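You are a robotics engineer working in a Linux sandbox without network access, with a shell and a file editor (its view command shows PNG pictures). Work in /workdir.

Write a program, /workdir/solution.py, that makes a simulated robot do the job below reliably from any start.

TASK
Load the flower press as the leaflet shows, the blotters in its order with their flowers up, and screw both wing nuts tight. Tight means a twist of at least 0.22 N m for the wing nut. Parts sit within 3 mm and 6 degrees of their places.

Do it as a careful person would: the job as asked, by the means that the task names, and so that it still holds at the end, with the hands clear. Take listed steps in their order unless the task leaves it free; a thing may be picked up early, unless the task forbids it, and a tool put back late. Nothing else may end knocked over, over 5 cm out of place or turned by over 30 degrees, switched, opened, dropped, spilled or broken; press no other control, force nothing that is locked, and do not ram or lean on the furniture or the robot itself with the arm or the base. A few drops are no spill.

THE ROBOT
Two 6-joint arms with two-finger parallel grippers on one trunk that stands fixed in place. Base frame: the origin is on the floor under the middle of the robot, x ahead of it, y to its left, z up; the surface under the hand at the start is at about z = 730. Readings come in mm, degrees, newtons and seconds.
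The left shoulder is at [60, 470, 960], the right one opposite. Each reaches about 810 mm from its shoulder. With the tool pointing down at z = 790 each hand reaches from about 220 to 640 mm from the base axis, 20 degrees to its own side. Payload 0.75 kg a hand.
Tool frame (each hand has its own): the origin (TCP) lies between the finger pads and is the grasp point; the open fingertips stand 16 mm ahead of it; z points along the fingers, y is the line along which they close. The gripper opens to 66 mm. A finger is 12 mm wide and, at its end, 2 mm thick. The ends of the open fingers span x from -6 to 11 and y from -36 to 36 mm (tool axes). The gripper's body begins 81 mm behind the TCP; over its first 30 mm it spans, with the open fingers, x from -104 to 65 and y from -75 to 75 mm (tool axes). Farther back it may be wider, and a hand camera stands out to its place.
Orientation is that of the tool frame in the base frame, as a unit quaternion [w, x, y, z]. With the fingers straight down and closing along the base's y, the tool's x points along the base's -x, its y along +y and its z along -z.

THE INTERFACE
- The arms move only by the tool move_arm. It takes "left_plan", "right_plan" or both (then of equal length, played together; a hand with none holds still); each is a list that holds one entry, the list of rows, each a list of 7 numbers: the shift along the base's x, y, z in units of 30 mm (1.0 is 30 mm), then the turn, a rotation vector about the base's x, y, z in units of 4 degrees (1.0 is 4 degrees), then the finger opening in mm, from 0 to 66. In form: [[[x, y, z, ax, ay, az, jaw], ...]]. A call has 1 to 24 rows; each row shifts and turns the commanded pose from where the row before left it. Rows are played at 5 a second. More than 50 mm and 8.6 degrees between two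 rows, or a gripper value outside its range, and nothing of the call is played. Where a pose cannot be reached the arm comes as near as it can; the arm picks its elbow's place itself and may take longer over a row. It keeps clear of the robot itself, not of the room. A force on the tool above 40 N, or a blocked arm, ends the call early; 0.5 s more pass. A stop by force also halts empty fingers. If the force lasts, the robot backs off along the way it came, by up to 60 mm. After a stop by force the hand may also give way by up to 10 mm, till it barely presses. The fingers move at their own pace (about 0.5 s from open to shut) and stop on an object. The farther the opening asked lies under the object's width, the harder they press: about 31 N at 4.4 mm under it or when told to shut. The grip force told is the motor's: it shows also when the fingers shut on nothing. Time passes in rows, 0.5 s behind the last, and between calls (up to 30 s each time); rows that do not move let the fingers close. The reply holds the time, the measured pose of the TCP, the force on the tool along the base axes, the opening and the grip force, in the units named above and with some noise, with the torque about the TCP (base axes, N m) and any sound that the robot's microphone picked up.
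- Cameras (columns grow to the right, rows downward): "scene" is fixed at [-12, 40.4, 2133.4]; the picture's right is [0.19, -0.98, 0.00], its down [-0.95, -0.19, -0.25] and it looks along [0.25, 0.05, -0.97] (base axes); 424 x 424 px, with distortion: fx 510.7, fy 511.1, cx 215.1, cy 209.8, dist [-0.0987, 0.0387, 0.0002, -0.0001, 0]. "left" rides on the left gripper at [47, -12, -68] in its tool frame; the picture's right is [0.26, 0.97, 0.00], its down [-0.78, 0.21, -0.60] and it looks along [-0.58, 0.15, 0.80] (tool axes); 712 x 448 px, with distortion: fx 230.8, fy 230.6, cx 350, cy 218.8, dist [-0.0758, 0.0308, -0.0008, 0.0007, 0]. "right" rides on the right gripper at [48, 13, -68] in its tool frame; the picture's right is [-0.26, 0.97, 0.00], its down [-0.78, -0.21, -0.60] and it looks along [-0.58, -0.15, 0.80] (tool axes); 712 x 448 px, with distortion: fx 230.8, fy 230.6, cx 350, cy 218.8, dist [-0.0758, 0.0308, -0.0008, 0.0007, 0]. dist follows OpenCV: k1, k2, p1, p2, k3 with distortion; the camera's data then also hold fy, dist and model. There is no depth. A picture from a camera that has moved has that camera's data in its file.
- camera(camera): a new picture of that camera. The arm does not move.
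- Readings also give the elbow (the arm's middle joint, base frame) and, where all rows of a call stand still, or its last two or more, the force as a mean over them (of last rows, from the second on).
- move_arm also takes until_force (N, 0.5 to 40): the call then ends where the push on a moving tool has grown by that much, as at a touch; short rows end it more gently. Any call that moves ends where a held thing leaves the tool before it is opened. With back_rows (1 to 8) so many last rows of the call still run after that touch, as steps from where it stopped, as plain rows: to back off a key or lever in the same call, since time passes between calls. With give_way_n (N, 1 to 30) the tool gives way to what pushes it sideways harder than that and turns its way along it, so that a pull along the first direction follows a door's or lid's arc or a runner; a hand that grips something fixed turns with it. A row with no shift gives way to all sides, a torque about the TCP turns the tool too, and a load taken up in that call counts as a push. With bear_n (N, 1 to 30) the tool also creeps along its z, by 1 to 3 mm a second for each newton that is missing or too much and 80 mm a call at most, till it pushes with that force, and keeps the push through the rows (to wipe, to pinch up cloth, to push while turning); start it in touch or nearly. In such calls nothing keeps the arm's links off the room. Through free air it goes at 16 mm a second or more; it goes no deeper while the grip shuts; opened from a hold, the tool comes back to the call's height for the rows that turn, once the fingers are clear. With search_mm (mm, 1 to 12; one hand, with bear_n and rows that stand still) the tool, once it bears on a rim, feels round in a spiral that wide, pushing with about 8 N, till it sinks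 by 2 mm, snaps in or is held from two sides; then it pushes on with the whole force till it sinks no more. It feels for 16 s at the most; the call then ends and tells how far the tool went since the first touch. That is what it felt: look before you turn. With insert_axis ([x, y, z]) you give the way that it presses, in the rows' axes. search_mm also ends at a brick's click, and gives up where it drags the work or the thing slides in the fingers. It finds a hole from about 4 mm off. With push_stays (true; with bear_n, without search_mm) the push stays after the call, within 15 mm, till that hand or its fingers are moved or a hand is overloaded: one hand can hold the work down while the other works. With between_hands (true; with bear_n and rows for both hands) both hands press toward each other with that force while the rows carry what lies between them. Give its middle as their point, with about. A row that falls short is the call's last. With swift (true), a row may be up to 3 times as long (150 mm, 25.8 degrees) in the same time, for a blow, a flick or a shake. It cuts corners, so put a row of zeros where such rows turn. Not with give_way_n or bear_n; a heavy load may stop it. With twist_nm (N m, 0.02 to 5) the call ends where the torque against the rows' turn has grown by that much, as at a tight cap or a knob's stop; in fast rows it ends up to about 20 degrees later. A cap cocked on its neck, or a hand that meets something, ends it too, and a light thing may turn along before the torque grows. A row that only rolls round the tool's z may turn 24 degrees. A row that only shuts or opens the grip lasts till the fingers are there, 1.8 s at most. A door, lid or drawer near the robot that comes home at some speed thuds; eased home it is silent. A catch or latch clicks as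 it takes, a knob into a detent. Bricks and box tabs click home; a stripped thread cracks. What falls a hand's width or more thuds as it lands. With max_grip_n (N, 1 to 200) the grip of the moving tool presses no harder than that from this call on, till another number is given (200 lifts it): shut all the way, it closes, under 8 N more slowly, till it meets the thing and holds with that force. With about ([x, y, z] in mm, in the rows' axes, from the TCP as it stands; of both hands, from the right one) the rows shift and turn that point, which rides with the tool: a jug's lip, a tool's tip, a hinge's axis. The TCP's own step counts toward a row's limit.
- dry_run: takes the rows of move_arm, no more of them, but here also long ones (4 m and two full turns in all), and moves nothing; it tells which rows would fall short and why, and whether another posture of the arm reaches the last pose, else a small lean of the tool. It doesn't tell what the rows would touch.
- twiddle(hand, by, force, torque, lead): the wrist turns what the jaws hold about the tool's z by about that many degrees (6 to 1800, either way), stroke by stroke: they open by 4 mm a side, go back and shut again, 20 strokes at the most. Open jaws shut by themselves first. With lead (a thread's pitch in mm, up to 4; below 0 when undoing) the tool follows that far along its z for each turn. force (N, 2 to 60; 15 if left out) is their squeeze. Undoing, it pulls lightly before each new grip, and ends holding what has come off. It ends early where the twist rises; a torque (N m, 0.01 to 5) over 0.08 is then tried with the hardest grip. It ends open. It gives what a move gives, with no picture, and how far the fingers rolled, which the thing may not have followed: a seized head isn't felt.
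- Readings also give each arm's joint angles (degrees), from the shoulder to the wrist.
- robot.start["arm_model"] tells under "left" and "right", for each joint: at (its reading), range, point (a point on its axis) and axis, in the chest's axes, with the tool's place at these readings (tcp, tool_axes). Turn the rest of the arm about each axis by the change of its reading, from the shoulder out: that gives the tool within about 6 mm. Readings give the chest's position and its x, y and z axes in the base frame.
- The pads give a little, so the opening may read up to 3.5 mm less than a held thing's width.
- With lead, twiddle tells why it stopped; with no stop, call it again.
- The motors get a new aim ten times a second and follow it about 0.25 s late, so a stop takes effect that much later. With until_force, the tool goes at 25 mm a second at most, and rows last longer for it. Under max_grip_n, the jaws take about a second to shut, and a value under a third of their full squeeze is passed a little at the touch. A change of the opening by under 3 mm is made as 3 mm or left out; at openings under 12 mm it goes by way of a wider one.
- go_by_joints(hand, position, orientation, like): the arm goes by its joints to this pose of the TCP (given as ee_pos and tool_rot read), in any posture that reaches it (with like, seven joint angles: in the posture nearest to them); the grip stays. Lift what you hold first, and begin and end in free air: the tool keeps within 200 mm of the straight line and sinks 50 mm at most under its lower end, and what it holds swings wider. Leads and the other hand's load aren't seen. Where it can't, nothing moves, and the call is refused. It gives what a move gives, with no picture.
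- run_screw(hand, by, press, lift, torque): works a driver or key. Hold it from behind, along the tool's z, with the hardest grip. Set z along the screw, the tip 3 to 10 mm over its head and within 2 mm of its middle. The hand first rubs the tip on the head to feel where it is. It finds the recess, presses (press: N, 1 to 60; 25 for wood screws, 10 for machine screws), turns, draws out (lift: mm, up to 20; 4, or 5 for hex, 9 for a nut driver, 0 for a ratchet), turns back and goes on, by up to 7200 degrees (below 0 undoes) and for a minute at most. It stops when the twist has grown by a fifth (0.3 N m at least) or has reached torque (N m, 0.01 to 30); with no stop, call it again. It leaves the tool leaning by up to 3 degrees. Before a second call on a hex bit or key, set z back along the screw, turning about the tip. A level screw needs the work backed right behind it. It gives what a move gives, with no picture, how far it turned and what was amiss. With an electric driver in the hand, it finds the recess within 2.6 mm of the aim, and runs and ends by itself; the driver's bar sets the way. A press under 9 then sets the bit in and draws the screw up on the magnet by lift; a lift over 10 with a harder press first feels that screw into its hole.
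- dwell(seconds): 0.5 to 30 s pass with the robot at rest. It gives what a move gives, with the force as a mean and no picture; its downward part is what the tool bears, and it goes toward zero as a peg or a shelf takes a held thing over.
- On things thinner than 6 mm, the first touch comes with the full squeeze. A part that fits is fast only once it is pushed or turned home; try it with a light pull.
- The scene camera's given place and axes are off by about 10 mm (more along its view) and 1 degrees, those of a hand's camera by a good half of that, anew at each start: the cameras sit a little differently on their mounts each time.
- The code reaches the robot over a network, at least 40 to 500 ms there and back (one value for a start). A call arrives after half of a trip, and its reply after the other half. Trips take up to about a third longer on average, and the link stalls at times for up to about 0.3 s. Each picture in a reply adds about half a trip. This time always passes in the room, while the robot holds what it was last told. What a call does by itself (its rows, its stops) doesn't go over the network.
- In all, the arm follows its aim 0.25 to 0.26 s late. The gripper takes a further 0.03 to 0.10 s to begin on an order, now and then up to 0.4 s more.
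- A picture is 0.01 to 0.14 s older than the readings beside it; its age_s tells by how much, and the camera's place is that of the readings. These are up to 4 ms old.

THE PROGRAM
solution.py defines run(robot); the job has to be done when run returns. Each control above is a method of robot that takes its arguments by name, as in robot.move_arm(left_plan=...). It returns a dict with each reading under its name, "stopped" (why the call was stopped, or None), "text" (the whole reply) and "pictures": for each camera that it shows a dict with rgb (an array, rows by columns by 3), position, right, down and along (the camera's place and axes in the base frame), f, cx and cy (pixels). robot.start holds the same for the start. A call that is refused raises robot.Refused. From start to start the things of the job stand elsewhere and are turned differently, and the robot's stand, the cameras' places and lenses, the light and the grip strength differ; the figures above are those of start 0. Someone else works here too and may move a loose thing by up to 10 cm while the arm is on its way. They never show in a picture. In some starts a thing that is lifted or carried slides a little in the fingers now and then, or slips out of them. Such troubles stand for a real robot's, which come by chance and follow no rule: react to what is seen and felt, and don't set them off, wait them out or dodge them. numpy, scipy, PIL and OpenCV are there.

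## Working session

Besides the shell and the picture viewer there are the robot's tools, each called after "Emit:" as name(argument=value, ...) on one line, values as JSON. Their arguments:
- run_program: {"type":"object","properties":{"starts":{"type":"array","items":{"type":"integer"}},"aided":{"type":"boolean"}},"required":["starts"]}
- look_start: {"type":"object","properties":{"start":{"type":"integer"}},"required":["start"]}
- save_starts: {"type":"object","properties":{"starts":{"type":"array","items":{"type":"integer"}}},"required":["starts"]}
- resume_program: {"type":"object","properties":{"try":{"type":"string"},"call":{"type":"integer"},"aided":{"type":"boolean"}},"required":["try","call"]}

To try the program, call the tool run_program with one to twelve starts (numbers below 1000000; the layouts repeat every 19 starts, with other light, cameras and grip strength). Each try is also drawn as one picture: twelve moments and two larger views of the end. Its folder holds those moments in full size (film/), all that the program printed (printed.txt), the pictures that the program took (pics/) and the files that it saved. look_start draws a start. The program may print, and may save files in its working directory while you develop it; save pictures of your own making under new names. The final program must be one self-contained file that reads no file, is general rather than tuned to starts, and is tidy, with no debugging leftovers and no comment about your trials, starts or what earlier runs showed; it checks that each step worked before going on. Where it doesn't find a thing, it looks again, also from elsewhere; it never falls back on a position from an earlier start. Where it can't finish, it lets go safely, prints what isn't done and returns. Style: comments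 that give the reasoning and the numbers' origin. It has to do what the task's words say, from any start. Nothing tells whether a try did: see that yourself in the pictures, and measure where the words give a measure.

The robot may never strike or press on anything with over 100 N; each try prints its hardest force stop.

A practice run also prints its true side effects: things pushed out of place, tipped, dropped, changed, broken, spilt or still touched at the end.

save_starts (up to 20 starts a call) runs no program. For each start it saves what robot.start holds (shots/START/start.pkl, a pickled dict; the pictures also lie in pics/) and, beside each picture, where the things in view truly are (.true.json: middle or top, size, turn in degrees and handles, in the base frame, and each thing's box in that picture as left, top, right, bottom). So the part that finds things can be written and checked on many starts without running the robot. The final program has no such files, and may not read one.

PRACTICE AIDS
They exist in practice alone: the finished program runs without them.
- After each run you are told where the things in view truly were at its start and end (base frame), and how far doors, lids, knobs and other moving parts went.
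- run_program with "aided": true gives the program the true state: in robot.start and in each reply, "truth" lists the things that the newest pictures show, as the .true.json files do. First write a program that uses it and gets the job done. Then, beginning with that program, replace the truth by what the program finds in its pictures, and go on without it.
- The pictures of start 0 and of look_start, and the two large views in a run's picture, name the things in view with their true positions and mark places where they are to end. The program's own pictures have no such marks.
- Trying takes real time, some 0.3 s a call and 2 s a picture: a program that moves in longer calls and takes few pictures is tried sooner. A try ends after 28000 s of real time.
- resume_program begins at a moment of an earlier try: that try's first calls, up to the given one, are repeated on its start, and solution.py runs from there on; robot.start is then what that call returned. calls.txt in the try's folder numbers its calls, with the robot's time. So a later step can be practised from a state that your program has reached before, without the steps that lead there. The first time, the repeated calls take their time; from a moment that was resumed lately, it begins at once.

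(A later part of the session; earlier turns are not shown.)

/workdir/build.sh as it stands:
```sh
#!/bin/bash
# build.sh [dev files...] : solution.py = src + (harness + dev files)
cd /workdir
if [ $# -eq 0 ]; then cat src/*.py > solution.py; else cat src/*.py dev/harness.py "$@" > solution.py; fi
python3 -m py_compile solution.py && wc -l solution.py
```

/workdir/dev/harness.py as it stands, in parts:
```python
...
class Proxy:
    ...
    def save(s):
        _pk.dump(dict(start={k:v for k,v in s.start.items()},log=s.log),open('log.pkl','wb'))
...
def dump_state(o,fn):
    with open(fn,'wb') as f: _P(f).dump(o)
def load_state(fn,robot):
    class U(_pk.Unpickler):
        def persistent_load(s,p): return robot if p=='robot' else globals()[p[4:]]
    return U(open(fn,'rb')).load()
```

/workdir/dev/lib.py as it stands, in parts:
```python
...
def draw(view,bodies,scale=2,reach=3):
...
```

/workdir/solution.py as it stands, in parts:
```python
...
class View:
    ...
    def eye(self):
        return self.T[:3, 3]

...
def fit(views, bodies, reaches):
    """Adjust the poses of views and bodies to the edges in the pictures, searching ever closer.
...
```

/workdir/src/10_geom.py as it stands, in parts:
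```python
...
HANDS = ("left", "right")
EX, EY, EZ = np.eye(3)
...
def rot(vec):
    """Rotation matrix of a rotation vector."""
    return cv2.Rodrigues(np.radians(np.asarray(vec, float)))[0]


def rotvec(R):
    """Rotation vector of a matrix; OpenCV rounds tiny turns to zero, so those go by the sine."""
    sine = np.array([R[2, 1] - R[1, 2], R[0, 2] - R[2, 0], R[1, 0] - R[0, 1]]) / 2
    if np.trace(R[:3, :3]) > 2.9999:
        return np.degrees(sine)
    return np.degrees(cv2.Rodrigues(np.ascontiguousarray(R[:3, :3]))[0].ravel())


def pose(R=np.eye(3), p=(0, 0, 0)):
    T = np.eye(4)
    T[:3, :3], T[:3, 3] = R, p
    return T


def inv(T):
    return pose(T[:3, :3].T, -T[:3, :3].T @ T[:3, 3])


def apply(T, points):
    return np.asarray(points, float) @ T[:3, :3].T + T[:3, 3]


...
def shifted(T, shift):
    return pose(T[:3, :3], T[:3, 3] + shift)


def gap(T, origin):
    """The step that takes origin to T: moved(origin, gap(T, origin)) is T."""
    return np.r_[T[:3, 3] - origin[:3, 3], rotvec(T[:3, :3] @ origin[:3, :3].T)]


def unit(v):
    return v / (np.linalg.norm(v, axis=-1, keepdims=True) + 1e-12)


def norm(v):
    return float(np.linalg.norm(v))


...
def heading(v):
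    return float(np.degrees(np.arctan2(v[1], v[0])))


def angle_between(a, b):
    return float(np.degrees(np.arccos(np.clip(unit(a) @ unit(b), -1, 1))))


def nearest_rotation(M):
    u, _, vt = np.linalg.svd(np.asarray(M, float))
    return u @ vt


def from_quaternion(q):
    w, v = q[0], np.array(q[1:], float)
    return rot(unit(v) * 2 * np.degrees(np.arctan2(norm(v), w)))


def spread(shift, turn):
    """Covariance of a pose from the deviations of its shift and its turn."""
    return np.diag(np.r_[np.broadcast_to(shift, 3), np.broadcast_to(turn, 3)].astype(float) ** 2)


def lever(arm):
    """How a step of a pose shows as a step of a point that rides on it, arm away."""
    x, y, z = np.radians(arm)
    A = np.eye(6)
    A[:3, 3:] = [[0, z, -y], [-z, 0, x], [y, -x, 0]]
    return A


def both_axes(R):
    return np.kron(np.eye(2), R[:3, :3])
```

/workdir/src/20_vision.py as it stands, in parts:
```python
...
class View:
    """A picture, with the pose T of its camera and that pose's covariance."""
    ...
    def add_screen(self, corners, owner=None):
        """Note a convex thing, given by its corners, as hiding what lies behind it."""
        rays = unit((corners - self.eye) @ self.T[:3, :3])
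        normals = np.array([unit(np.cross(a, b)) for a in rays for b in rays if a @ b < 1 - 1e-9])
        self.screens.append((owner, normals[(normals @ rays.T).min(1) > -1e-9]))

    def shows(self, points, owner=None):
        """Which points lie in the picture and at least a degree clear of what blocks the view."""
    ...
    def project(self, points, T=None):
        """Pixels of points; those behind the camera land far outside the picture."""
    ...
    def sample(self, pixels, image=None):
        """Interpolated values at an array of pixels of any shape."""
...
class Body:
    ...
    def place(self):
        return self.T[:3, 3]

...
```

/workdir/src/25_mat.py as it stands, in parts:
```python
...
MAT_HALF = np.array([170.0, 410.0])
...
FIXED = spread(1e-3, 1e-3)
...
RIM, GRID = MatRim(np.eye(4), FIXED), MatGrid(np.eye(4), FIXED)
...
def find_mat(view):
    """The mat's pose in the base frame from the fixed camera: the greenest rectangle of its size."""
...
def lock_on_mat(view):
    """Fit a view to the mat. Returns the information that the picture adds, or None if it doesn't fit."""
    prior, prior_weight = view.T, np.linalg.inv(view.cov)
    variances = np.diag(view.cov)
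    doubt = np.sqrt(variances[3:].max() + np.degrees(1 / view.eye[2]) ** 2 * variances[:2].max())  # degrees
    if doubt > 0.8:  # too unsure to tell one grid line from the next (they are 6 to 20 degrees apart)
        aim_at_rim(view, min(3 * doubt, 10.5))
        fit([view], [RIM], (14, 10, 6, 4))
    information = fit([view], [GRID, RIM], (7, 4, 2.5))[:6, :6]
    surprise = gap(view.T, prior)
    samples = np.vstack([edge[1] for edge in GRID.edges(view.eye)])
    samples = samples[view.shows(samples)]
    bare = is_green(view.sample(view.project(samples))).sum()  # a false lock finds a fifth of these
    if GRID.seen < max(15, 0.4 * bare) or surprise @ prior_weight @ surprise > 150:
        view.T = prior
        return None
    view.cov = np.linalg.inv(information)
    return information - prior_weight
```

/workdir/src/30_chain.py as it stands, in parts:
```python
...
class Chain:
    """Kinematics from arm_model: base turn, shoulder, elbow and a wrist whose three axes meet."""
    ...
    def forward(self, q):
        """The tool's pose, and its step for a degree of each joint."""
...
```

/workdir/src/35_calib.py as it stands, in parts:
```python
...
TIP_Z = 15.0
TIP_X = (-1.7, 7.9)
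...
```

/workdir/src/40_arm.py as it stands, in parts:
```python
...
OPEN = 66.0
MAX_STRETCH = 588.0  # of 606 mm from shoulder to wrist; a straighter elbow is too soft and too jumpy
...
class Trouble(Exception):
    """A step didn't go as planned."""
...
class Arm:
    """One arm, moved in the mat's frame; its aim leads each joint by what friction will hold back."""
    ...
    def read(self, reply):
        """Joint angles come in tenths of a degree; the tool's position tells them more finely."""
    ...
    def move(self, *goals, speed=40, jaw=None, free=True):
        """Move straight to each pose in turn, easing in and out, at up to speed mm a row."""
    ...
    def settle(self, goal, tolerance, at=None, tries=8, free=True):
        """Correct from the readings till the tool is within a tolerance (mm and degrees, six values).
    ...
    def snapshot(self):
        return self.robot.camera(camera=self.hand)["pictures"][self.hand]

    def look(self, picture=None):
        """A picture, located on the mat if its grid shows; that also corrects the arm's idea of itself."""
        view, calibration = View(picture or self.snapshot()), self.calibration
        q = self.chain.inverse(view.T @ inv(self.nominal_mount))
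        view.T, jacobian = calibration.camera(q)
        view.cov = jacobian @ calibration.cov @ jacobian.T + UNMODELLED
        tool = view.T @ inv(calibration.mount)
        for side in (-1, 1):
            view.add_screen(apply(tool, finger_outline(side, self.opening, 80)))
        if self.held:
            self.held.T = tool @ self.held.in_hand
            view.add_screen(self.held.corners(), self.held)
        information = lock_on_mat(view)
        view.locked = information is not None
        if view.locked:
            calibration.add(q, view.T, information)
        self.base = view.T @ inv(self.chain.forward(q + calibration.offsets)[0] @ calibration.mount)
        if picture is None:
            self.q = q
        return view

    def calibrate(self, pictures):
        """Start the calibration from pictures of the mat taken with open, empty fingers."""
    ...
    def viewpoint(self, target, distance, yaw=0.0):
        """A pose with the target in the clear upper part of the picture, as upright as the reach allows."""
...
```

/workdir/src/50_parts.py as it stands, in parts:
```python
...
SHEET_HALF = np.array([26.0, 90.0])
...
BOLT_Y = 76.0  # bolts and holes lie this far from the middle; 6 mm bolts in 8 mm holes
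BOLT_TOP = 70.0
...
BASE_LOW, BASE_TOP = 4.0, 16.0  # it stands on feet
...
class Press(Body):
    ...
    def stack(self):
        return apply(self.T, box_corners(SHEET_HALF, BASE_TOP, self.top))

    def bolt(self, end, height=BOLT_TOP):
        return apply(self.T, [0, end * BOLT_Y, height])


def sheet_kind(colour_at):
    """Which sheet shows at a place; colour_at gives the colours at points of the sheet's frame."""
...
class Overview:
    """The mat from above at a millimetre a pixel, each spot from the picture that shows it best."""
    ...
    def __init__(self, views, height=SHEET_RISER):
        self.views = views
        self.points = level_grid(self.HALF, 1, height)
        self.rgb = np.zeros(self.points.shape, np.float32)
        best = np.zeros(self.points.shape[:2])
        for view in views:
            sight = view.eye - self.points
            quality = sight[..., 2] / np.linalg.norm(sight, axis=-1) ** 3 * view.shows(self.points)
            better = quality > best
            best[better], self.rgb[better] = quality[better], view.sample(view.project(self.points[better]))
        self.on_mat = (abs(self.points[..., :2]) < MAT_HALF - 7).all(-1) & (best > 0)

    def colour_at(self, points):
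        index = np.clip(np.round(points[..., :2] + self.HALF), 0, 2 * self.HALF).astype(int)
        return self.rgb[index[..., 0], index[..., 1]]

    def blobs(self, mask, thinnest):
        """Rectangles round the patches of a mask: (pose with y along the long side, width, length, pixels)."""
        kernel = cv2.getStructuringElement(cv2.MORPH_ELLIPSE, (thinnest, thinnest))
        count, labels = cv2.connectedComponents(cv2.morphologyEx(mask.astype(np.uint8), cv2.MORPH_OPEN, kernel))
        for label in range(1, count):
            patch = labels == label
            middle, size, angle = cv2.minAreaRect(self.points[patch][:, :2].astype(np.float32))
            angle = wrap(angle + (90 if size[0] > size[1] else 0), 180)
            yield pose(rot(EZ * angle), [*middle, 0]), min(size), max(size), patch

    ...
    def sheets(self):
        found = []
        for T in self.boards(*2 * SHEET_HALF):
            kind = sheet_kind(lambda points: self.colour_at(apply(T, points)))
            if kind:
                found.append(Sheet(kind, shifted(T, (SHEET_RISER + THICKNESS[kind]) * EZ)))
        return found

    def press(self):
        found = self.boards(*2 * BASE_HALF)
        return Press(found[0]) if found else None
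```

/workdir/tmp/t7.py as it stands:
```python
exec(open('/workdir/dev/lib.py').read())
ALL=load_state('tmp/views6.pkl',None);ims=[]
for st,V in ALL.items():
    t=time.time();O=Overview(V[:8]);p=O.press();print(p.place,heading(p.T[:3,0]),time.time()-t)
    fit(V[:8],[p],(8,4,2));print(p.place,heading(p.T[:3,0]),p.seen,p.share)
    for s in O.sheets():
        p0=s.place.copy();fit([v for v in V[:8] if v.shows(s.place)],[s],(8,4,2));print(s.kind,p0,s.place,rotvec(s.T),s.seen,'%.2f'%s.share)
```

View /workdir/tmp/a.png

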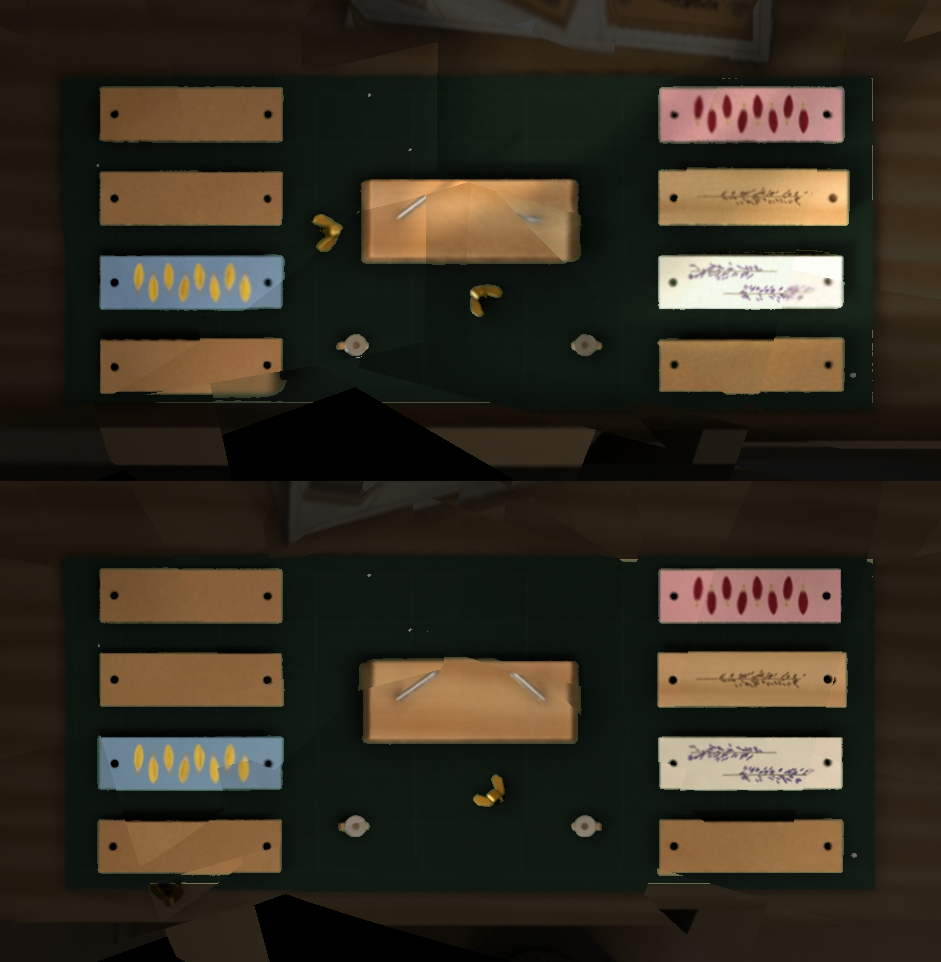

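```bash
cd /workdir && python3 - <<'EOF'
s=open('src/50_parts.py').read()
a=s.index('        self.rgb = np.zeros(self.points.shape'); b=s.index('    def colour_at(self')
s=s[:a]+'''        coarse = self.points[::4, ::4]
        quality = [np.full(coarse.shape[:2], 1e-9)]
        for view in views:
            sight = view.eye - coarse
            free = cv2.erode(view.shows(coarse).astype(np.uint8), np.ones((3, 3)))
            quality.append(free * sight[..., 2] / np.linalg.norm(sight, axis=-1) ** 3)
        source = np.argmax(quality, 0).repeat(4, 0).repeat(4, 1)[:len(self.points), :self.points.shape[1]]
        self.rgb = np.zeros(self.points.shape, np.float32)
        for number, view in enumerate(views, 1):
            self.rgb[source == number] = view.sample(view.project(self.points[source == number]))
        self.on_mat = (abs(self.points[..., :2]) < MAT_HALF - 7).all(-1) & (source > 0)

'''+s[b:]
s=s.replace('''        count, labels = cv2.connectedComponents(cv2.morphologyEx(mask.astype(np.uint8), cv2.MORPH_OPEN, kernel))
''','''        filled = mask.astype(np.uint8)
        for contour in cv2.findContours(filled, cv2.RETR_LIST, cv2.CHAIN_APPROX_SIMPLE)[0]:
            if cv2.contourArea(contour) < 300:  # the bolt holes
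                cv2.fillPoly(filled, [contour], 1)
        count, labels = cv2.connectedComponents(cv2.morphologyEx(filled, cv2.MORPH_OPEN, kernel))
''')
open('src/50_parts.py','w').write(s)
s=open('src/40_arm.py').read()
s=s.replace('''    def look(self, picture=None):
        """A picture, located on the mat if its grid shows; that also corrects the arm's idea of itself."""
        view, calibration = View(picture or self.snapshot()), self.calibration
''','''    def look(self, picture=None):
        """A picture, located on the mat if its grid shows; that also corrects the arm's idea of itself."""
        view, calibration = View(picture or self.snapshot()), self.calibration
''')
s=s.replace('''        if picture is None:
            self.q = q
''','''        if picture is None:
            self.q = q
        if self.held:
            self.held.T = self.tool @ self.held.in_hand
''')
open('src/40_arm.py','w').write(s)
EOF
python3 tmp/t7.py | awk '{print $1}' | sort | uniq -c | head -20
cat > src/70_job.py <<'EOF'
# ---------------------------------------------------------------- the job

PAD_X = sum(TIP_X) / 2  # the middle of a fingertip
TRAVEL_Z = 130.0  # a TCP this high takes fingers and load over the bolts


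def tool_pose(point, camera_side, lean, pad):
    """The pose that brings the point pad of the tool to a point, its camera on that side and leaning that way."""
    x = unit(camera_side * [1, 1, 0])
    R = np.c_[x, np.cross(-EZ, x), -EZ] @ rot(EY * -lean)
    return pose(R, point - R @ pad)


def raised(T, height):
    return pose(T[:3, :3], [T[0, 3], T[1, 3], height])


def refit(view, body, reaches, cov):
    """Fit a body to a picture whose pose stays as it is."""
    known, view.cov, body.cov = view.cov, FIXED, cov
    fit([view], [body], reaches)
    view.cov = known


class Job:
    def __init__(self, robot):
        self.robot = robot
        mat = find_mat(View(robot.start["pictures"]["scene"]))
        self.arms = [Arm(robot, hand, inv(mat)) for hand in HANDS]
        self.press = None
        self.sheets = []

    # ---- getting about and looking round

    def park(self, arm):
        """Up and out to its own end of the mat, clear of the other arm."""
        goal = arm.viewpoint(np.array([-40.0, arm.side * 330, 0]), 270, -90 * arm.side)
        if norm(gap(goal, arm.tool)[:3]) > 40:
            self.travel(arm, goal)

    def travel(self, arm, goal, height=TRAVEL_Z):
        """Go over everything on the mat to a pose."""
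        here = arm.tool
        stops = [raised(T, height) for T in (here, goal) if T[2, 3] < height - 8]
        arm.move(*stops, goal)

    def work_with(self, arm):
        for other in self.arms:
            if other is not arm:
                self.park(other)

    def survey_pictures(self, arm):
        """Pictures of this arm's half of the mat. The turned one also tells the wrist's errors apart."""
        pictures = []
        for x, y, distance, yaw in ((-110, 200, 330, 0), (80, 200, 300, 0), (0, 280, 260, -90)):
            self.travel(arm, arm.viewpoint(np.array([x, y * arm.side, 0.0]), distance, yaw * arm.side))
            pictures.append(arm.snapshot())
        return pictures

    def begin(self):
        views = []
        for arm in sorted(self.arms, key=lambda arm: arm.side * arm.tool[1, 3]):  # the one nearer the middle first
            views += arm.calibrate(self.survey_pictures(arm) + [self.robot.start["pictures"][arm.hand]])
        self.take_stock(views)

    def take_stock(self, views):
        overview = Overview(views)
        self.press = overview.press()
        fit(views, [self.press], (8, 4, 2))
        self.sheets = overview.sheets()
        for sheet in self.sheets:
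            fit([view for view in views if view.shows(sheet.place)], [sheet], (8, 4, 2))
        self.overview = overview

    def look(self, arm):
        view = arm.look()
        if self.press.top > BASE_TOP:
            view.add_screen(self.press.stack())
        return view

    def see_press(self, view):
        refit(view, self.press, (10, 5, 2), spread([3, 3, 0.05], [0.03, 0.03, 2]))
        note("press", self.press.place, "%.2f" % heading(self.press.T[:3, 0]), self.press.seen, self.press.expected, view.locked, GRID.seen)
        if self.press.seen < 15 or self.press.share < 0.5:
            raise Trouble("the press isn't where it was")

    # ---- sheets

    def sheet_on_press(self, sheet, height):
        """The sheet's pose over the press with its underside at a height, lying the way round that it does."""
        flip = 0 if sheet.T[:3, 1] @ self.press.T[:3, 1] > 0 else 180
        return self.press.T @ pose(rot(EZ * flip), [0, 0, height + sheet.thick])

    def plan_sheet(self, sheet):
        """The arm, and its tool's pose in the sheet's frame, that reach both the sheet and the press.

        The grip lies off the middle towards the camera, which then sees both ends. A far press
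        takes a grip nearer the end and a tool that leans.
        """
        pad = np.array([PAD_X, 0, TIP_Z - min(sheet.thick / 2 + 3.5, 7)])
        stations = [sheet.T, shifted(sheet.T, 100 * EZ)] + [self.sheet_on_press(sheet, z) for z in (BASE_TOP, 100)]
        options = [(lean + 0.5 * offset + 0.01 * norm(sheet.place - arm.shoulder), arm,
                    tool_pose(np.array([0, end * offset, -sheet.thick / 2]), end * EY, lean, pad))
                   for arm in self.arms for end in (-1, 1) for offset in (40, 55, 70) for lean in range(0, 41, 4)
                   if end * sheet.T[:3, 1] @ (arm.shoulder - self.press.place) > 0]
        for _, arm, grip in sorted(options, key=lambda option: option[0]):
            if all(arm.reaches(T @ grip, MAX_STRETCH - 12) for T in stations):
                return arm, grip
        raise Trouble(f"the {sheet.kind} is out of reach")

    def pick_sheet(self, sheet):
        arm, grip = self.plan_sheet(sheet)
        note("grip", sheet.kind, arm.hand, grip[:3, 3], "%.0f" % angle_between(grip[:3, 2], -EZ))
        self.work_with(arm)
        self.travel(arm, shifted(sheet.T @ grip, 70 * EZ))
        for height, reaches in ((22, (12, 6, 3, 2)), (0, (6, 3, 2))):
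            view = self.look(arm)
            refit(view, sheet, reaches, spread([4, 4, 3], [0.3, 0.5, 3]))
            note("sheet", sheet.place, rotvec(sheet.T), sheet.seen, sheet.expected, view.locked, GRID.seen)
            if sheet.share < 0.6:
                raise Trouble(f"the {sheet.kind} isn't where it was")
            goal = shifted(sheet.T @ grip, height * EZ)
            arm.move(goal, speed=20)
            arm.settle(goal, (1.2, 3, 2.5 if height else 1.2, 1, 1, 0.7))
        note("at grip", gap(arm.tool, goal))
        arm.grip(0, 31 if sheet.kind == "board" else 15)
        note("opening", arm.opening, arm.reply[arm.hand + "_grip_force"])
        if abs(arm.opening - 2 * SHEET_HALF[0]) > 5:
            raise Trouble(f"the fingers missed the {sheet.kind}")
        arm.held, sheet.in_hand = sheet, inv(arm.tool) @ sheet.T
        sheet.in_hand[1, 3] = 0
        arm.move(shifted(arm.tool, (BOLT_TOP + 20 - sheet.place[2] + sheet.thick) * EZ), speed=25)
        self.see_held(arm, self.look(arm))
        return arm

    def see_held(self, arm, view, reaches=(14, 8, 4, 2)):
        """Measure how the held part sits; between the pads it can slide and pivot, but hardly more."""
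        part, tool = arm.held, arm.tool
        to_part = lever(part.place - tool[:3, 3]) @ both_axes(tool)
        before = part.in_hand
        refit(view, part, reaches, to_part @ spread([3, 0.6, 2], [0.7, 3, 0.7]) @ to_part.T)
        part.in_hand = inv(tool) @ part.T
        note("held", gap(inv(part.in_hand), inv(before)), part.seen, part.expected, view.locked, GRID.seen)
        if part.share < 0.4:
            raise Trouble("the load isn't in the fingers")

    def place_sheet(self, arm, sheet):
        def tool_for(height):
            return self.sheet_on_press(sheet, height) @ inv(sheet.in_hand)

        def misses():
            sheet.T = arm.tool @ sheet.in_hand
            holes = apply(inv(self.press.T), sheet.holes())
            return holes - np.sign(holes[:, 1:2]) * BOLT_Y * EY - BOLT_TOP * EZ

        arm.move(shifted(tool_for(BOLT_TOP + 22), -85 * self.press.T[:3, 0] * np.sign(self.press.T[0, 0])))
        view = self.look(arm)
        self.see_held(arm, view)
        self.see_press(view)
        sheet.backdrop = "any"
        arm.move(tool_for(BOLT_TOP + 16), tool_for(BOLT_TOP + 7), speed=25)
        self.see_held(arm, self.look(arm), (6, 3, 2))
        tolerance = (0.7, 0.7, 1.5, 0.7, 1, 0.4)
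        arm.settle(tool_for(BOLT_TOP + 4), tolerance, self.press.bolt(0))
        note("hover", misses().ravel())
        for attempt in range(10):
            arm.move(tool_for(BOLT_TOP - 4), speed=4, free=False)
            note("by readings", misses().ravel())
            self.see_held(arm, self.look(arm), (6, 3, 2))
            note("down", misses().ravel())
            if (misses()[:, 2] < -1.5).all():
                break
        else:
            raise Trouble(f"the {sheet.kind} doesn't go over the bolts")
        tips = TIP_Z - sheet.in_hand[2, 3] 
        lowest = min(apply(tool_for(0), [[x, 0, TIP_Z + 1] for x in TIP_X])[:, 2].min(), 0)
        goal = tool_for(self.press.top - lowest + 1)
        arm.move(goal, speed=8, free=False)
        note("bottom", misses().ravel(), gap(arm.tool, goal))
        self.see_held(arm, self.look(arm), (6, 3, 2))
        note("bottom", misses().ravel())
        arm.grip(OPEN)
        arm.held = None
        self.press.top += sheet.thick
        arm.move(shifted(arm.tool, (TRAVEL_Z - arm.tool[2, 3]) * EZ), speed=25)
        view = self.look(arm)
        self.see_press(view)
        sheet.T = self.sheet_on_press(sheet, self.press.top - sheet.thick)
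        note("on top:", sheet_kind(lambda points: view.sample(view.project(apply(sheet.T, points)))))

    def load(self, kind):
        sheet = min((sheet for sheet in self.sheets if sheet.kind == kind), key=lambda sheet: -sheet.place[1] + sheet.place[0])
        self.sheets.remove(sheet)
        self.place_sheet(self.pick_sheet(sheet), sheet)


EOF
cat >> dev/harness.py <<'EOF'
_OUT=[None,None]
def note(*a):
    if _OUT[0] is None: return print(*a)
    print('%d'%_OUT[1].n,*a,file=_OUT[0],flush=True)
def dev_run(robot,steps,resume=None):
    """steps: list of (name, fn(job)); resume: (state file, index of first step)"""
    import sys
    robot=Proxy(robot);_OUT[:]=[open('out.txt','w'),robot];so=sys.stdout;sys.stdout=_OUT[0];first=0;msg='done'
    try:
        if resume:
            job=load_state(resume,robot);first=job._next;robot.n=job._n
        else: job=Job(robot)
        for i,(name,fn) in list(enumerate(steps))[first:]:
            note('=====',name,'t=%.0f'%robot.t);fn(job);job._next=i+1;job._n=robot.n
            ov=job.__dict__.pop('overview',None);dump_state(job,'s%02d_%s.pkl'%(i,name));job.overview=ov
            note('saved after',name)
    except Exception as e:
        _tb.print_exc(file=_OUT[0]);msg='%s: %r'%(name if 'name' in dir() else '',e)
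    robot.save();sys.stdout=so;print(msg)
EOF
cat > dev/exp5.py <<'EOF'
def run(robot):
    steps=[('begin',Job.begin)]+[(k,lambda j,k=k:j.load(k)) for k in 'card white card pink card blue card board'.split()]
    dev_run(robot,steps)
EOF
./build.sh dev/exp5.py
```

```text
      2 [19.5
      1 [19.96
      1 [19.99
      2 [20.02
      1 [20.81
      1 [21.5
      4 blue
      4 board
     16 card
      4 pink
      4 white
1182 solution.py
```

Emit:
run_program(starts=[1,17])

```text
start 1: the program ran to its end; ended at 114 s after 76 calls; force stops 0; side effects: press white0 is still touched; picture: runs/010_start1/film.png
truly, at the start (base frame, mm): corrugated card middle [256.0, 310.0, 751.0], turned -90.0 degrees; white blotter middle [339.0, -250.0, 751.0], turned -90.0 degrees; corrugated card middle [422.0, 310.0, 751.0], turned -90.0 degrees; pink blotter middle [504.0, -250.0, 751.0], turned -90.0 degrees; corrugated card middle [256.0, -250.0, 751.0], turned -90.0 degrees; blue blotter middle [339.0, 310.0, 751.0], turned -90.0 degrees; corrugated card middle [505.0, 310.0, 751.0], turned -90.0 degrees; press top board middle [422.0, -250.0, 755.0], turned -90.0 degrees; washer middle [275.0, 145.0, 748.0], turned -90.0 degrees; washer middle [275.0, -85.0, 748.0], turned -90.0 degrees; wing nut middle [229.0, 60.0, 746.0], turned 161.0 degrees; wing nut middle [472.0, 39.0, 746.0], turned 166.0 degrees; press base middle [400.0, 30.0, 774.0], turned -90.0 degrees; green craft board middle [380.0, 30.0, 739.0], turned -90.0 degrees; flower press leaflet middle [701.0, -51.0, 863.0], turned -94.0 degrees
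truly, at the end (base frame, mm): corrugated card middle [401.0, 29.0, 759.0], turned -90.0 degrees; white blotter middle [402.0, 29.0, 811.0], turned -90.0 degrees; corrugated card middle [422.0, 310.0, 751.0], turned -90.0 degrees; pink blotter middle [505.0, -250.0, 751.0], turned -90.0 degrees; corrugated card middle [256.0, -250.0, 751.0], turned -90.0 degrees; blue blotter middle [339.0, 310.0, 751.0], turned -90.0 degrees; corrugated card middle [505.0, 310.0, 751.0], turned -90.0 degrees; press top board middle [422.0, -250.0, 755.0], turned -90.0 degrees; washer middle [275.0, 145.0, 748.0], turned -90.0 degrees; washer middle [275.0, -85.0, 748.0], turned -90.0 degrees; wing nut middle [231.0, 59.0, 746.0], turned 161.0 degrees; wing nut middle [474.0, 39.0, 746.0], turned 166.0 degrees; press base middle [400.0, 29.0, 774.0], turned -90.0 degrees; green craft board middle [380.0, 30.0, 739.0], turned -90.0 degrees; flower press leaflet middle [701.0, -51.0, 863.0], turned -94.0 degrees
white: Trouble("the white doesn't go over the bolts")

start 17: the program ran to its end; ended at 83 s after 50 calls; force stops 0; side effects: press white0 is still touched; picture: runs/010_start17/film.png
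truly, at the start (base frame, mm): corrugated card middle [305.0, 410.0, 751.0], turned -90.0 degrees; white blotter middle [389.0, -150.0, 751.0], turned -90.0 degrees; corrugated card middle [471.0, 410.0, 751.0], turned -90.0 degrees; pink blotter middle [555.0, -150.0, 751.0], turned -90.0 degrees; corrugated card middle [306.0, -150.0, 751.0], turned -90.0 degrees; blue blotter middle [388.0, 410.0, 751.0], turned -90.0 degrees; corrugated card middle [554.0, 410.0, 751.0], turned -90.0 degrees; press top board middle [472.0, -150.0, 755.0], turned -90.0 degrees; washer middle [325.0, 245.0, 748.0], turned -90.0 degrees; washer middle [325.0, 15.0, 748.0], turned -90.0 degrees; wing nut middle [488.0, -3.0, 746.0], turned 175.0 degrees; wing nut middle [361.0, 157.0, 746.0], turned 36.0 degrees; press base middle [450.0, 130.0, 774.0], turned -90.0 degrees; green craft board middle [430.0, 130.0, 739.0], turned -90.0 degrees; flower press leaflet middle [742.0, 222.0, 863.0], turned -91.0 degrees
truly, at the end (base frame, mm): corrugated card middle [448.0, 132.0, 759.0], turned -90.0 degrees; white blotter middle [387.0, -149.0, 826.0], turned -90.0 degrees; corrugated card middle [471.0, 410.0, 751.0], turned -90.0 degrees; pink blotter middle [555.0, -150.0, 751.0], turned -90.0 degrees; corrugated card middle [306.0, -150.0, 751.0], turned -90.0 degrees; blue blotter middle [388.0, 410.0, 751.0], turned -90.0 degrees; corrugated card middle [554.0, 410.0, 751.0], turned -90.0 degrees; press top board middle [472.0, -150.0, 755.0], turned -90.0 degrees; washer middle [325.0, 245.0, 748.0], turned -90.0 degrees; wing nut middle [490.0, -3.0, 746.0], turned 175.0 degrees; wing nut middle [363.0, 158.0, 746.0], turned 36.0 degrees; press base middle [450.0,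 131.0, 774.0], turned -90.0 degrees; green craft board middle [430.0, 130.0, 739.0], turned -90.0 degrees
white: Trouble("the load isn't in the fingers")
```

```bash
cd /workdir && cut -c1-130 runs/010_start1/out.txt | head -64; cut -c1-130 runs/010_start17/out.txt | grep -v "^ " | tail -12
```

```text
0 ===== begin t=0
12 saved after begin
12 ===== card t=25
12 grip card left [ 0.  36.9  7.5] 0
15 sheet [-124.82  280.05   13.97] [-0.13 -1.92 -0.05] 111 112 True 163
17 sheet [-124.62  279.77   13.5 ] [-0.24 -1.41  0.01] 109 112 False 96
18 at grip [ 0.48  0.49 -0.57  0.16 -0.01  0.33]
19 opening 51.3 12.9
21 held [ 0.11 -0.18 -0.6   0.   -0.86 -0.21] 74 100 False 77
23 held [-0.17  0.34  0.62 -2.66 -0.17 -0.01] 55 100 True 95
23 press [21.    0.24  0.08] 0.05 43 56 True 95
25 held [-0.24 -0.07 -0.36 -0.25 -0.28  0.07] 99 101 True 129
27 hover [-0.69  0.01  3.75 -0.09  0.01  4.46]
28 by readings [ 0.8  -1.09 -4.1   0.14 -1.09 -5.17]
29 held [-0.02 -0.09 -0.02  0.21 -0.03  0.01] 99 101 True 121
29 down [ 0.29 -1.68 -4.35 -0.34 -1.68 -5.8 ]
30 bottom [  0.01  -0.86 -45.29   0.22  -0.87 -46.73] [ 0.13 -0.77  0.99 -0.54 -0.19 -0.08]
31 held [ 0.29  0.31  0.52  0.25  0.28 -0.07] 71 100 True 105
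31 bottom [ -0.6   -1.79 -45.46  -0.55  -1.8  -47.2 ]
34 press [19.96 -0.43  0.12] 0.24 114 132 True 193
34 on top: card
34 saved after card
34 ===== white t=62
34 grip white right [  0.   -37.59   8.29] 4
37 sheet [ -41.58 -279.94   13.19] [0.02 0.34 0.02] 112 112 True 312
42 sheet [ -41.56 -279.91   13.18] [0.05 0.18 0.01] 112 112 True 235
44 at grip [-0.26 -0.12 -0.23 -0.13 -0.11 -0.08]
45 opening 51.3 12.9
47 held [ 0.21 -0.68  0.31 -0.25 -0.15  0.07] 65 88 True 208
49 held [-0.05  0.03 -0.15  0.06 -0.02 -0.03] 63 82 True 118
49 press [20.93 -1.01  0.12] 0.22 44 58 True 118
51 held [-0.05 -0.11  0.09  0.   -0.01 -0.01] 92 93 True 142
56 hover [-0.27  0.39  3.56 -0.16  0.39  3.16]
57 by readings [ 1.13  1.33 -0.67  1.06  1.33  0.32]
58 held [-0.02 -0.06 -0.07  0.34 -0.18  0.04] 92 92 True 139
58 down [ 1.51  0.51 -0.23  1.69  0.51  0.05]
59 by readings [ 1.4   1.76 -0.31  1.51  1.75  0.65]
60 held [-0.01  0.01 -0.09  0.34 -0.03  0.01] 92 92 True 134
60 down [ 1.71  0.83 -0.13  1.9   0.83  0.14]
61 by readings [ 1.84  2.19 -0.27  2.11  2.19  0.99]
62 held [ 0.02 -0.2   0.03  0.42  0.09 -0.01] 92 92 True 138
62 down [ 2.16  1.6  -0.17  2.23  1.6   0.02]
63 by readings [ 2.02  2.62 -0.63  2.04  2.6   1.26]
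64 held [ 0.02 -0.24 -0.03  0.71  0.18  0.03] 92 92 True 137
64 down [ 2.37  2.05 -0.15  2.39  2.05  0.04]
65 by readings [ 1.96  3.04 -0.84  1.84  3.02  1.17]
66 held [ 0.01 -0.19 -0.02  0.75  0.06  0.01] 91 92 True 132
66 down [ 2.4   2.16 -0.15  2.39  2.16 -0.02]
67 by readings [ 1.9   2.96 -0.35  1.81  2.96  0.76]
68 held [-0.04 -0.24 -0.03  0.5  -0.21  0.  ] 91 92 True 134
68 down [ 2.34  2.31 -0.12  2.25  2.31 -0.05]
69 by readings [ 1.64  2.37 -0.05  0.79  2.35  2.05]
70 held [-0.02 -0.01  0.01  0.16 -0.04 -0.01] 91 92 True 130
70 down [ 2.01  1.42 -0.07  1.21  1.41  1.77]
71 by readings [1.43 1.94 0.03 0.92 1.93 1.76]
72 held [ 0.    0.04  0.01  0.07  0.01 -0.  ] 91 92 True 131
72 down [ 1.93  1.25 -0.14  1.59  1.24  1.61]
73 by readings [ 1.4   1.87 -0.07  1.13  1.86  1.43]
74 held [ 0.01 -0.01 -0.03  0.21  0.02 -0.  ] 91 92 True 134
74 down [ 1.88  1.25 -0.11  1.58  1.25  1.11]
75 by readings [ 0.95  1.83 -0.13  0.18  1.82  0.55]
76 held [-0.01  0.28 -0.03  0.37 -0.06  0.02] 91 92 True 133
76 down [ 1.43  0.65 -0.14  0.88  0.65 -0.31]
Traceback (most recent call last):
38 press [19.6   0.53  0.06] 0.01 136 138 True 210
38 on top: card
38 saved after card
38 ===== white t=65
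38 grip white left [ 0.   43.25  8.05] 36
40 sheet [ -41.29 -279.25   12.58] [-0.05  0.22 -0.08] 92 92 False 39
44 sheet [ -41.47 -280.11   13.01] [-0.15  0.34 -0.15] 93 111 True 36
47 at grip [-0.02 -0.06  0.86 -0.04 -0.24 -0.01]
48 opening 51.2 12.4
50 held [-0.7  -2.84 -2.82  0.16 -0.4  -0.15] 23 96 True 28
Traceback (most recent call last):
<run_path>.Trouble: the load isn't in the fingers
```

```bash
cd /workdir && cat > tmp/t10.py <<'EOF'
exec(open('/workdir/dev/lib.py').read())
for d in sys.argv[1:]:
  D=pickle.load(open(d+'/log.pkl','rb'));S=D['start']
  for h in HANDS:
    ch=Chain(S,h);X0=inv(ch.tool)@View(S['pictures'][h]).T;E=[];F=[]
    for name,k,r in D['log']:
        if name=='move_arm': last=r
        if name=='camera' and k['camera']==h:
            p=r['pictures'][h];T=pose(nearest_rotation(np.c_[p['right'],p['down'],p['along']]),p['position'])
            q=np.array(last[h+'_joint angles'])[ch.used];T0,J=ch.forward(q);J=J[:3]
            q=q+J.T@np.linalg.solve(J@J.T+4*np.eye(3),last[h+'_ee_pos']-T0[:3,3])
            E.append(gap(inv(ch.forward(q)[0])@T,X0))
    print(h,X0[:3,3],len(E),np.median(E,0),np.std(E,0),gap(ch.tool,pose(from_quaternion(S[h+'_tool_rot']),S[h+'_ee_pos'])))
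EOF
python3 tmp/t10.py runs/006_start0 runs/006_start6 runs/006_start11 runs/010_start1; ls runs/010_start17/pics | tail -8
python3 -c "
import cv2,numpy as np,glob
f=sorted(glob.glob('runs/010_start17/pics/*.png'))[-3:]+sorted(glob.glob('runs/010_start1/pics/*.png'))[-16:-9:3]
cv2.imwrite('tmp/a.png',np.vstack([np.hstack([cv2.imread(x) for x in f[i:i+2]]) for i in(0,2,4)]))"
```

```text
left [ 47.1  -12.27 -68.24] 11 [0.44 0.05 0.1  0.09 0.07 0.03] [0.33 0.27 0.11 0.07 0.06 0.1 ] [-0.04 -0.02  0.   -0.04  0.05 -0.03]
right [ 48.13  12.88 -66.75] 11 [-0.42  0.27 -0.17  0.08 -0.08  0.01] [0.36 0.27 0.13 0.06 0.06 0.04] [ 0.02  0.01 -0.1   0.01 -0.06 -0.08]
left [ 47.89 -13.33 -68.33] 11 [-0.5   0.37  0.13 -0.01  0.09 -0.04] [0.34 0.19 0.16 0.03 0.05 0.04] [ 0.    0.   -0.1  -0.01  0.03 -0.02]
right [ 46.83  12.59 -66.79] 11 [ 0.52 -0.67  0.13  0.01  0.05 -0.02] [0.37 0.47 0.12 0.05 0.03 0.03] [-0.1   0.2  -0.3  -0.02  0.03 -0.04]
left [ 47.18 -12.95 -68.04] 11 [-0.01  0.7  -0.13  0.07 -0.03  0.01] [0.28 0.36 0.13 0.06 0.03 0.04] [-0.19  0.25  0.    0.02  0.01  0.03]
right [ 48.14  12.85 -66.45] 11 [-0.58  0.23 -0.23 -0.   -0.09 -0.01] [0.39 0.31 0.12 0.06 0.05 0.04] [-0.08  0.04  0.1  -0.01  0.03  0.02]
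left [ 48.02 -12.68 -68.2 ] 11 [-0.73 -0.25  0.1   0.07  0.06 -0.02] [0.3  0.3  0.26 0.05 0.03 0.13] [-0.3   0.1  -0.1   0.06  0.05 -0.  ]
right [ 46.87  12.29 -66.84] 18 [ 0.91 -0.33  0.04  0.06 -0.05  0.01] [0.27 0.14 0.16 0.06 0.03 0.04] [-0.1   0.1   0.    0.01  0.08 -0.07]
048_left.json
048_left.png
051_left.json
051_left.png
055_left.json
055_left.png
063_left.json
063_left.png
```

View /workdir/tmp/a.png

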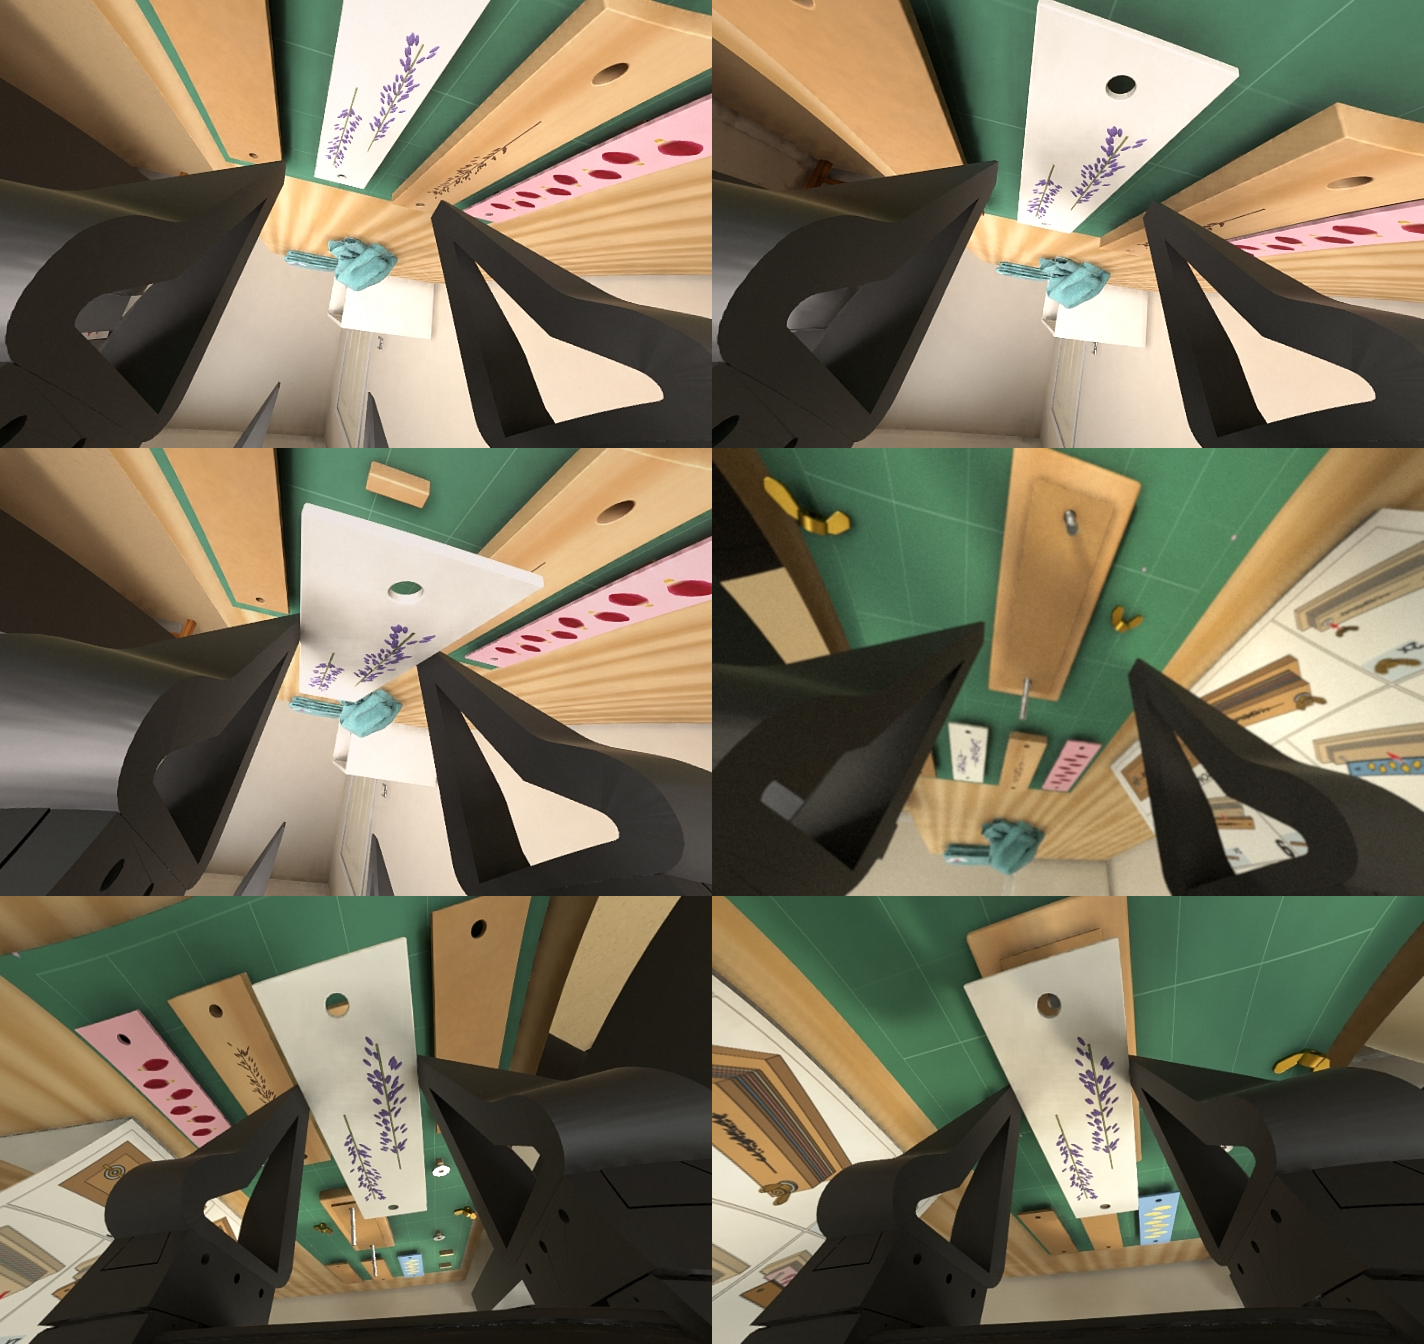

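```bash
cd /workdir && cat >> dev/lib.py <<'EOF'
class Replay:
    """Plays back a logged try; tolerant of a different number of moves between pictures."""
    class Refused(Exception): pass
    def __init__(s,d,at=0):
        D=pickle.load(open(d+'/log.pkl','rb'));s.start=D['start'];s.log=D['log'];s.i=at;s.last=s.start;s.n=at
        s.files=[f for f in sorted(glob.glob(d+'/pics/*.png')) if not os.path.basename(f).startswith('000_')]
        cams=[i for i,e in enumerate(s.log) if e[0]=='camera'];s.files=dict(zip(cams,s.files[-len(cams):] if cams else []))
    def picture(s,i):
        c=s.log[i][1]['camera'];p=dict(s.log[i][2]['pictures'][c]);p['rgb']=cv2.imread(s.files[i])[:,:,::-1].copy();return p
    def camera(s,camera):
        while s.log[s.i][0]!='camera': s.i+=1
        assert s.log[s.i][1]['camera']==camera,(s.i,camera);s.i+=1;s.n=s.i
        return {'pictures':{camera:s.picture(s.i-1)}}
    def __getattr__(s,name):
        if name.startswith('__'): raise AttributeError(name)
        def call(**k):
            if s.i<len(s.log) and s.log[s.i][0]!='camera': s.last=s.log[s.i][2];s.i+=1;s.n=s.i
            return s.last
        return call
def looks(d,arms=None,R=None,first=0):
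    """yield (call number, arm, view) for each hand picture of a try, calibrating as the program does"""
    R=R or Replay(d)
    if arms is None: arms=load_state(d+'/s00_begin.pkl',R).arms
    arms={a.hand:a for a in arms}
    for i,(name,k,r) in enumerate(R.log):
        if name!='camera':
            if isinstance(r,dict) and 'left_opening' in r:
                for a in arms.values(): a.read(r)
        elif k['camera'] in arms and i>=first:
            a=arms[k['camera']];yield i+1,a,R.picture(i)
EOF
python3 - <<'EOF'
s=open('/workdir/src/25_mat.py').read()
s=s.replace("    if GRID.seen < max(15","    view.dbg=(GRID.seen,bare,round(surprise @ prior_weight @ surprise),surprise,'%.2f'%doubt) #DEV\n    if GRID.seen < max(15")
open('/workdir/src/25_mat.py','w').write(s)
EOF
cat > tmp/t11.py <<'EOF'
exec(open('/workdir/dev/lib.py').read())
ims=[]
for n,a,p in looks(sys.argv[1],first=12):
    v=a.look(p);print(n,a.hand,v.locked,*v.dbg)
    if not v.locked or n in (50,): ims.append(draw(v,[GRID,RIM],1))
    if n>int(sys.argv[2]): break
sheet(ims[:4],2,'tmp/a.png')
EOF
python3 tmp/t11.py runs/010_start17 60; python3 tmp/t11.py runs/010_start1 40
```

```text
15 left True 267 431 2 [-0.88 -0.81 -0.25  0.01 -0.04 -0.04] 0.46
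18 left True 187 314 1 [-0.52 -0.16 -0.06 -0.02 -0.02  0.04] 0.31
22 left True 163 310 0 [ 0.03  0.16 -0.06  0.    0.04  0.01] 0.19
24 left True 86 173 3 [ 0.18  0.86 -0.22  0.25 -0.13 -0.02] 0.34
26 left True 134 192 3 [-0.19  0.48 -0.25  0.05 -0.1   0.01] 0.24
33 left True 136 195 2 [-0.23  0.25 -0.31  0.01 -0.08 -0.  ] 0.21
35 left True 122 186 1 [ 0.05  0.1  -0.16  0.01 -0.05  0.03] 0.26
38 left True 210 299 2 [ 0.08  0.51 -0.17 -0.04 -0.03  0.02] 0.16
40 left False 39 98 2 [-0.13 -0.02  0.53 -0.09  0.07 -0.02] 0.26
44 left True 36 63 1 [-0.18 -0.16  0.04 -0.12  0.   -0.05] 0.42
50 left True 28 69 2 [-0.19  0.1   0.45 -0.08  0.05 -0.05] 0.23
15 left True 163 402 1 [-0.15  0.34  0.   -0.   -0.02 -0.08] 0.38
17 left False 96 282 1 [-0.05  0.18 -0.06  0.02 -0.06 -0.06] 0.30
21 left False 78 278 1 [ 0.34  0.27 -0.16 -0.02 -0.03 -0.05] 0.21
23 left True 96 187 4 [ 1.54  0.5   0.02  0.01 -0.09 -0.05] 0.42
25 left True 130 194 2 [ 0.39  0.26 -0.02 -0.   -0.1   0.04] 0.26
29 left True 121 189 1 [-0.01  0.19 -0.21 -0.01 -0.08  0.04] 0.22
31 left True 105 181 1 [-0.33  0.03  0.    0.05 -0.05  0.07] 0.27
34 left True 193 281 4 [ 0.17  0.47  0.4  -0.05 -0.08  0.08] 0.16
37 right True 312 540 0 [ 0.13  0.28 -0.35 -0.01 -0.04  0.06] 0.44
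42 right True 234 486 1 [ 0.14 -0.05 -0.39 -0.02 -0.02  0.01] 0.29
```

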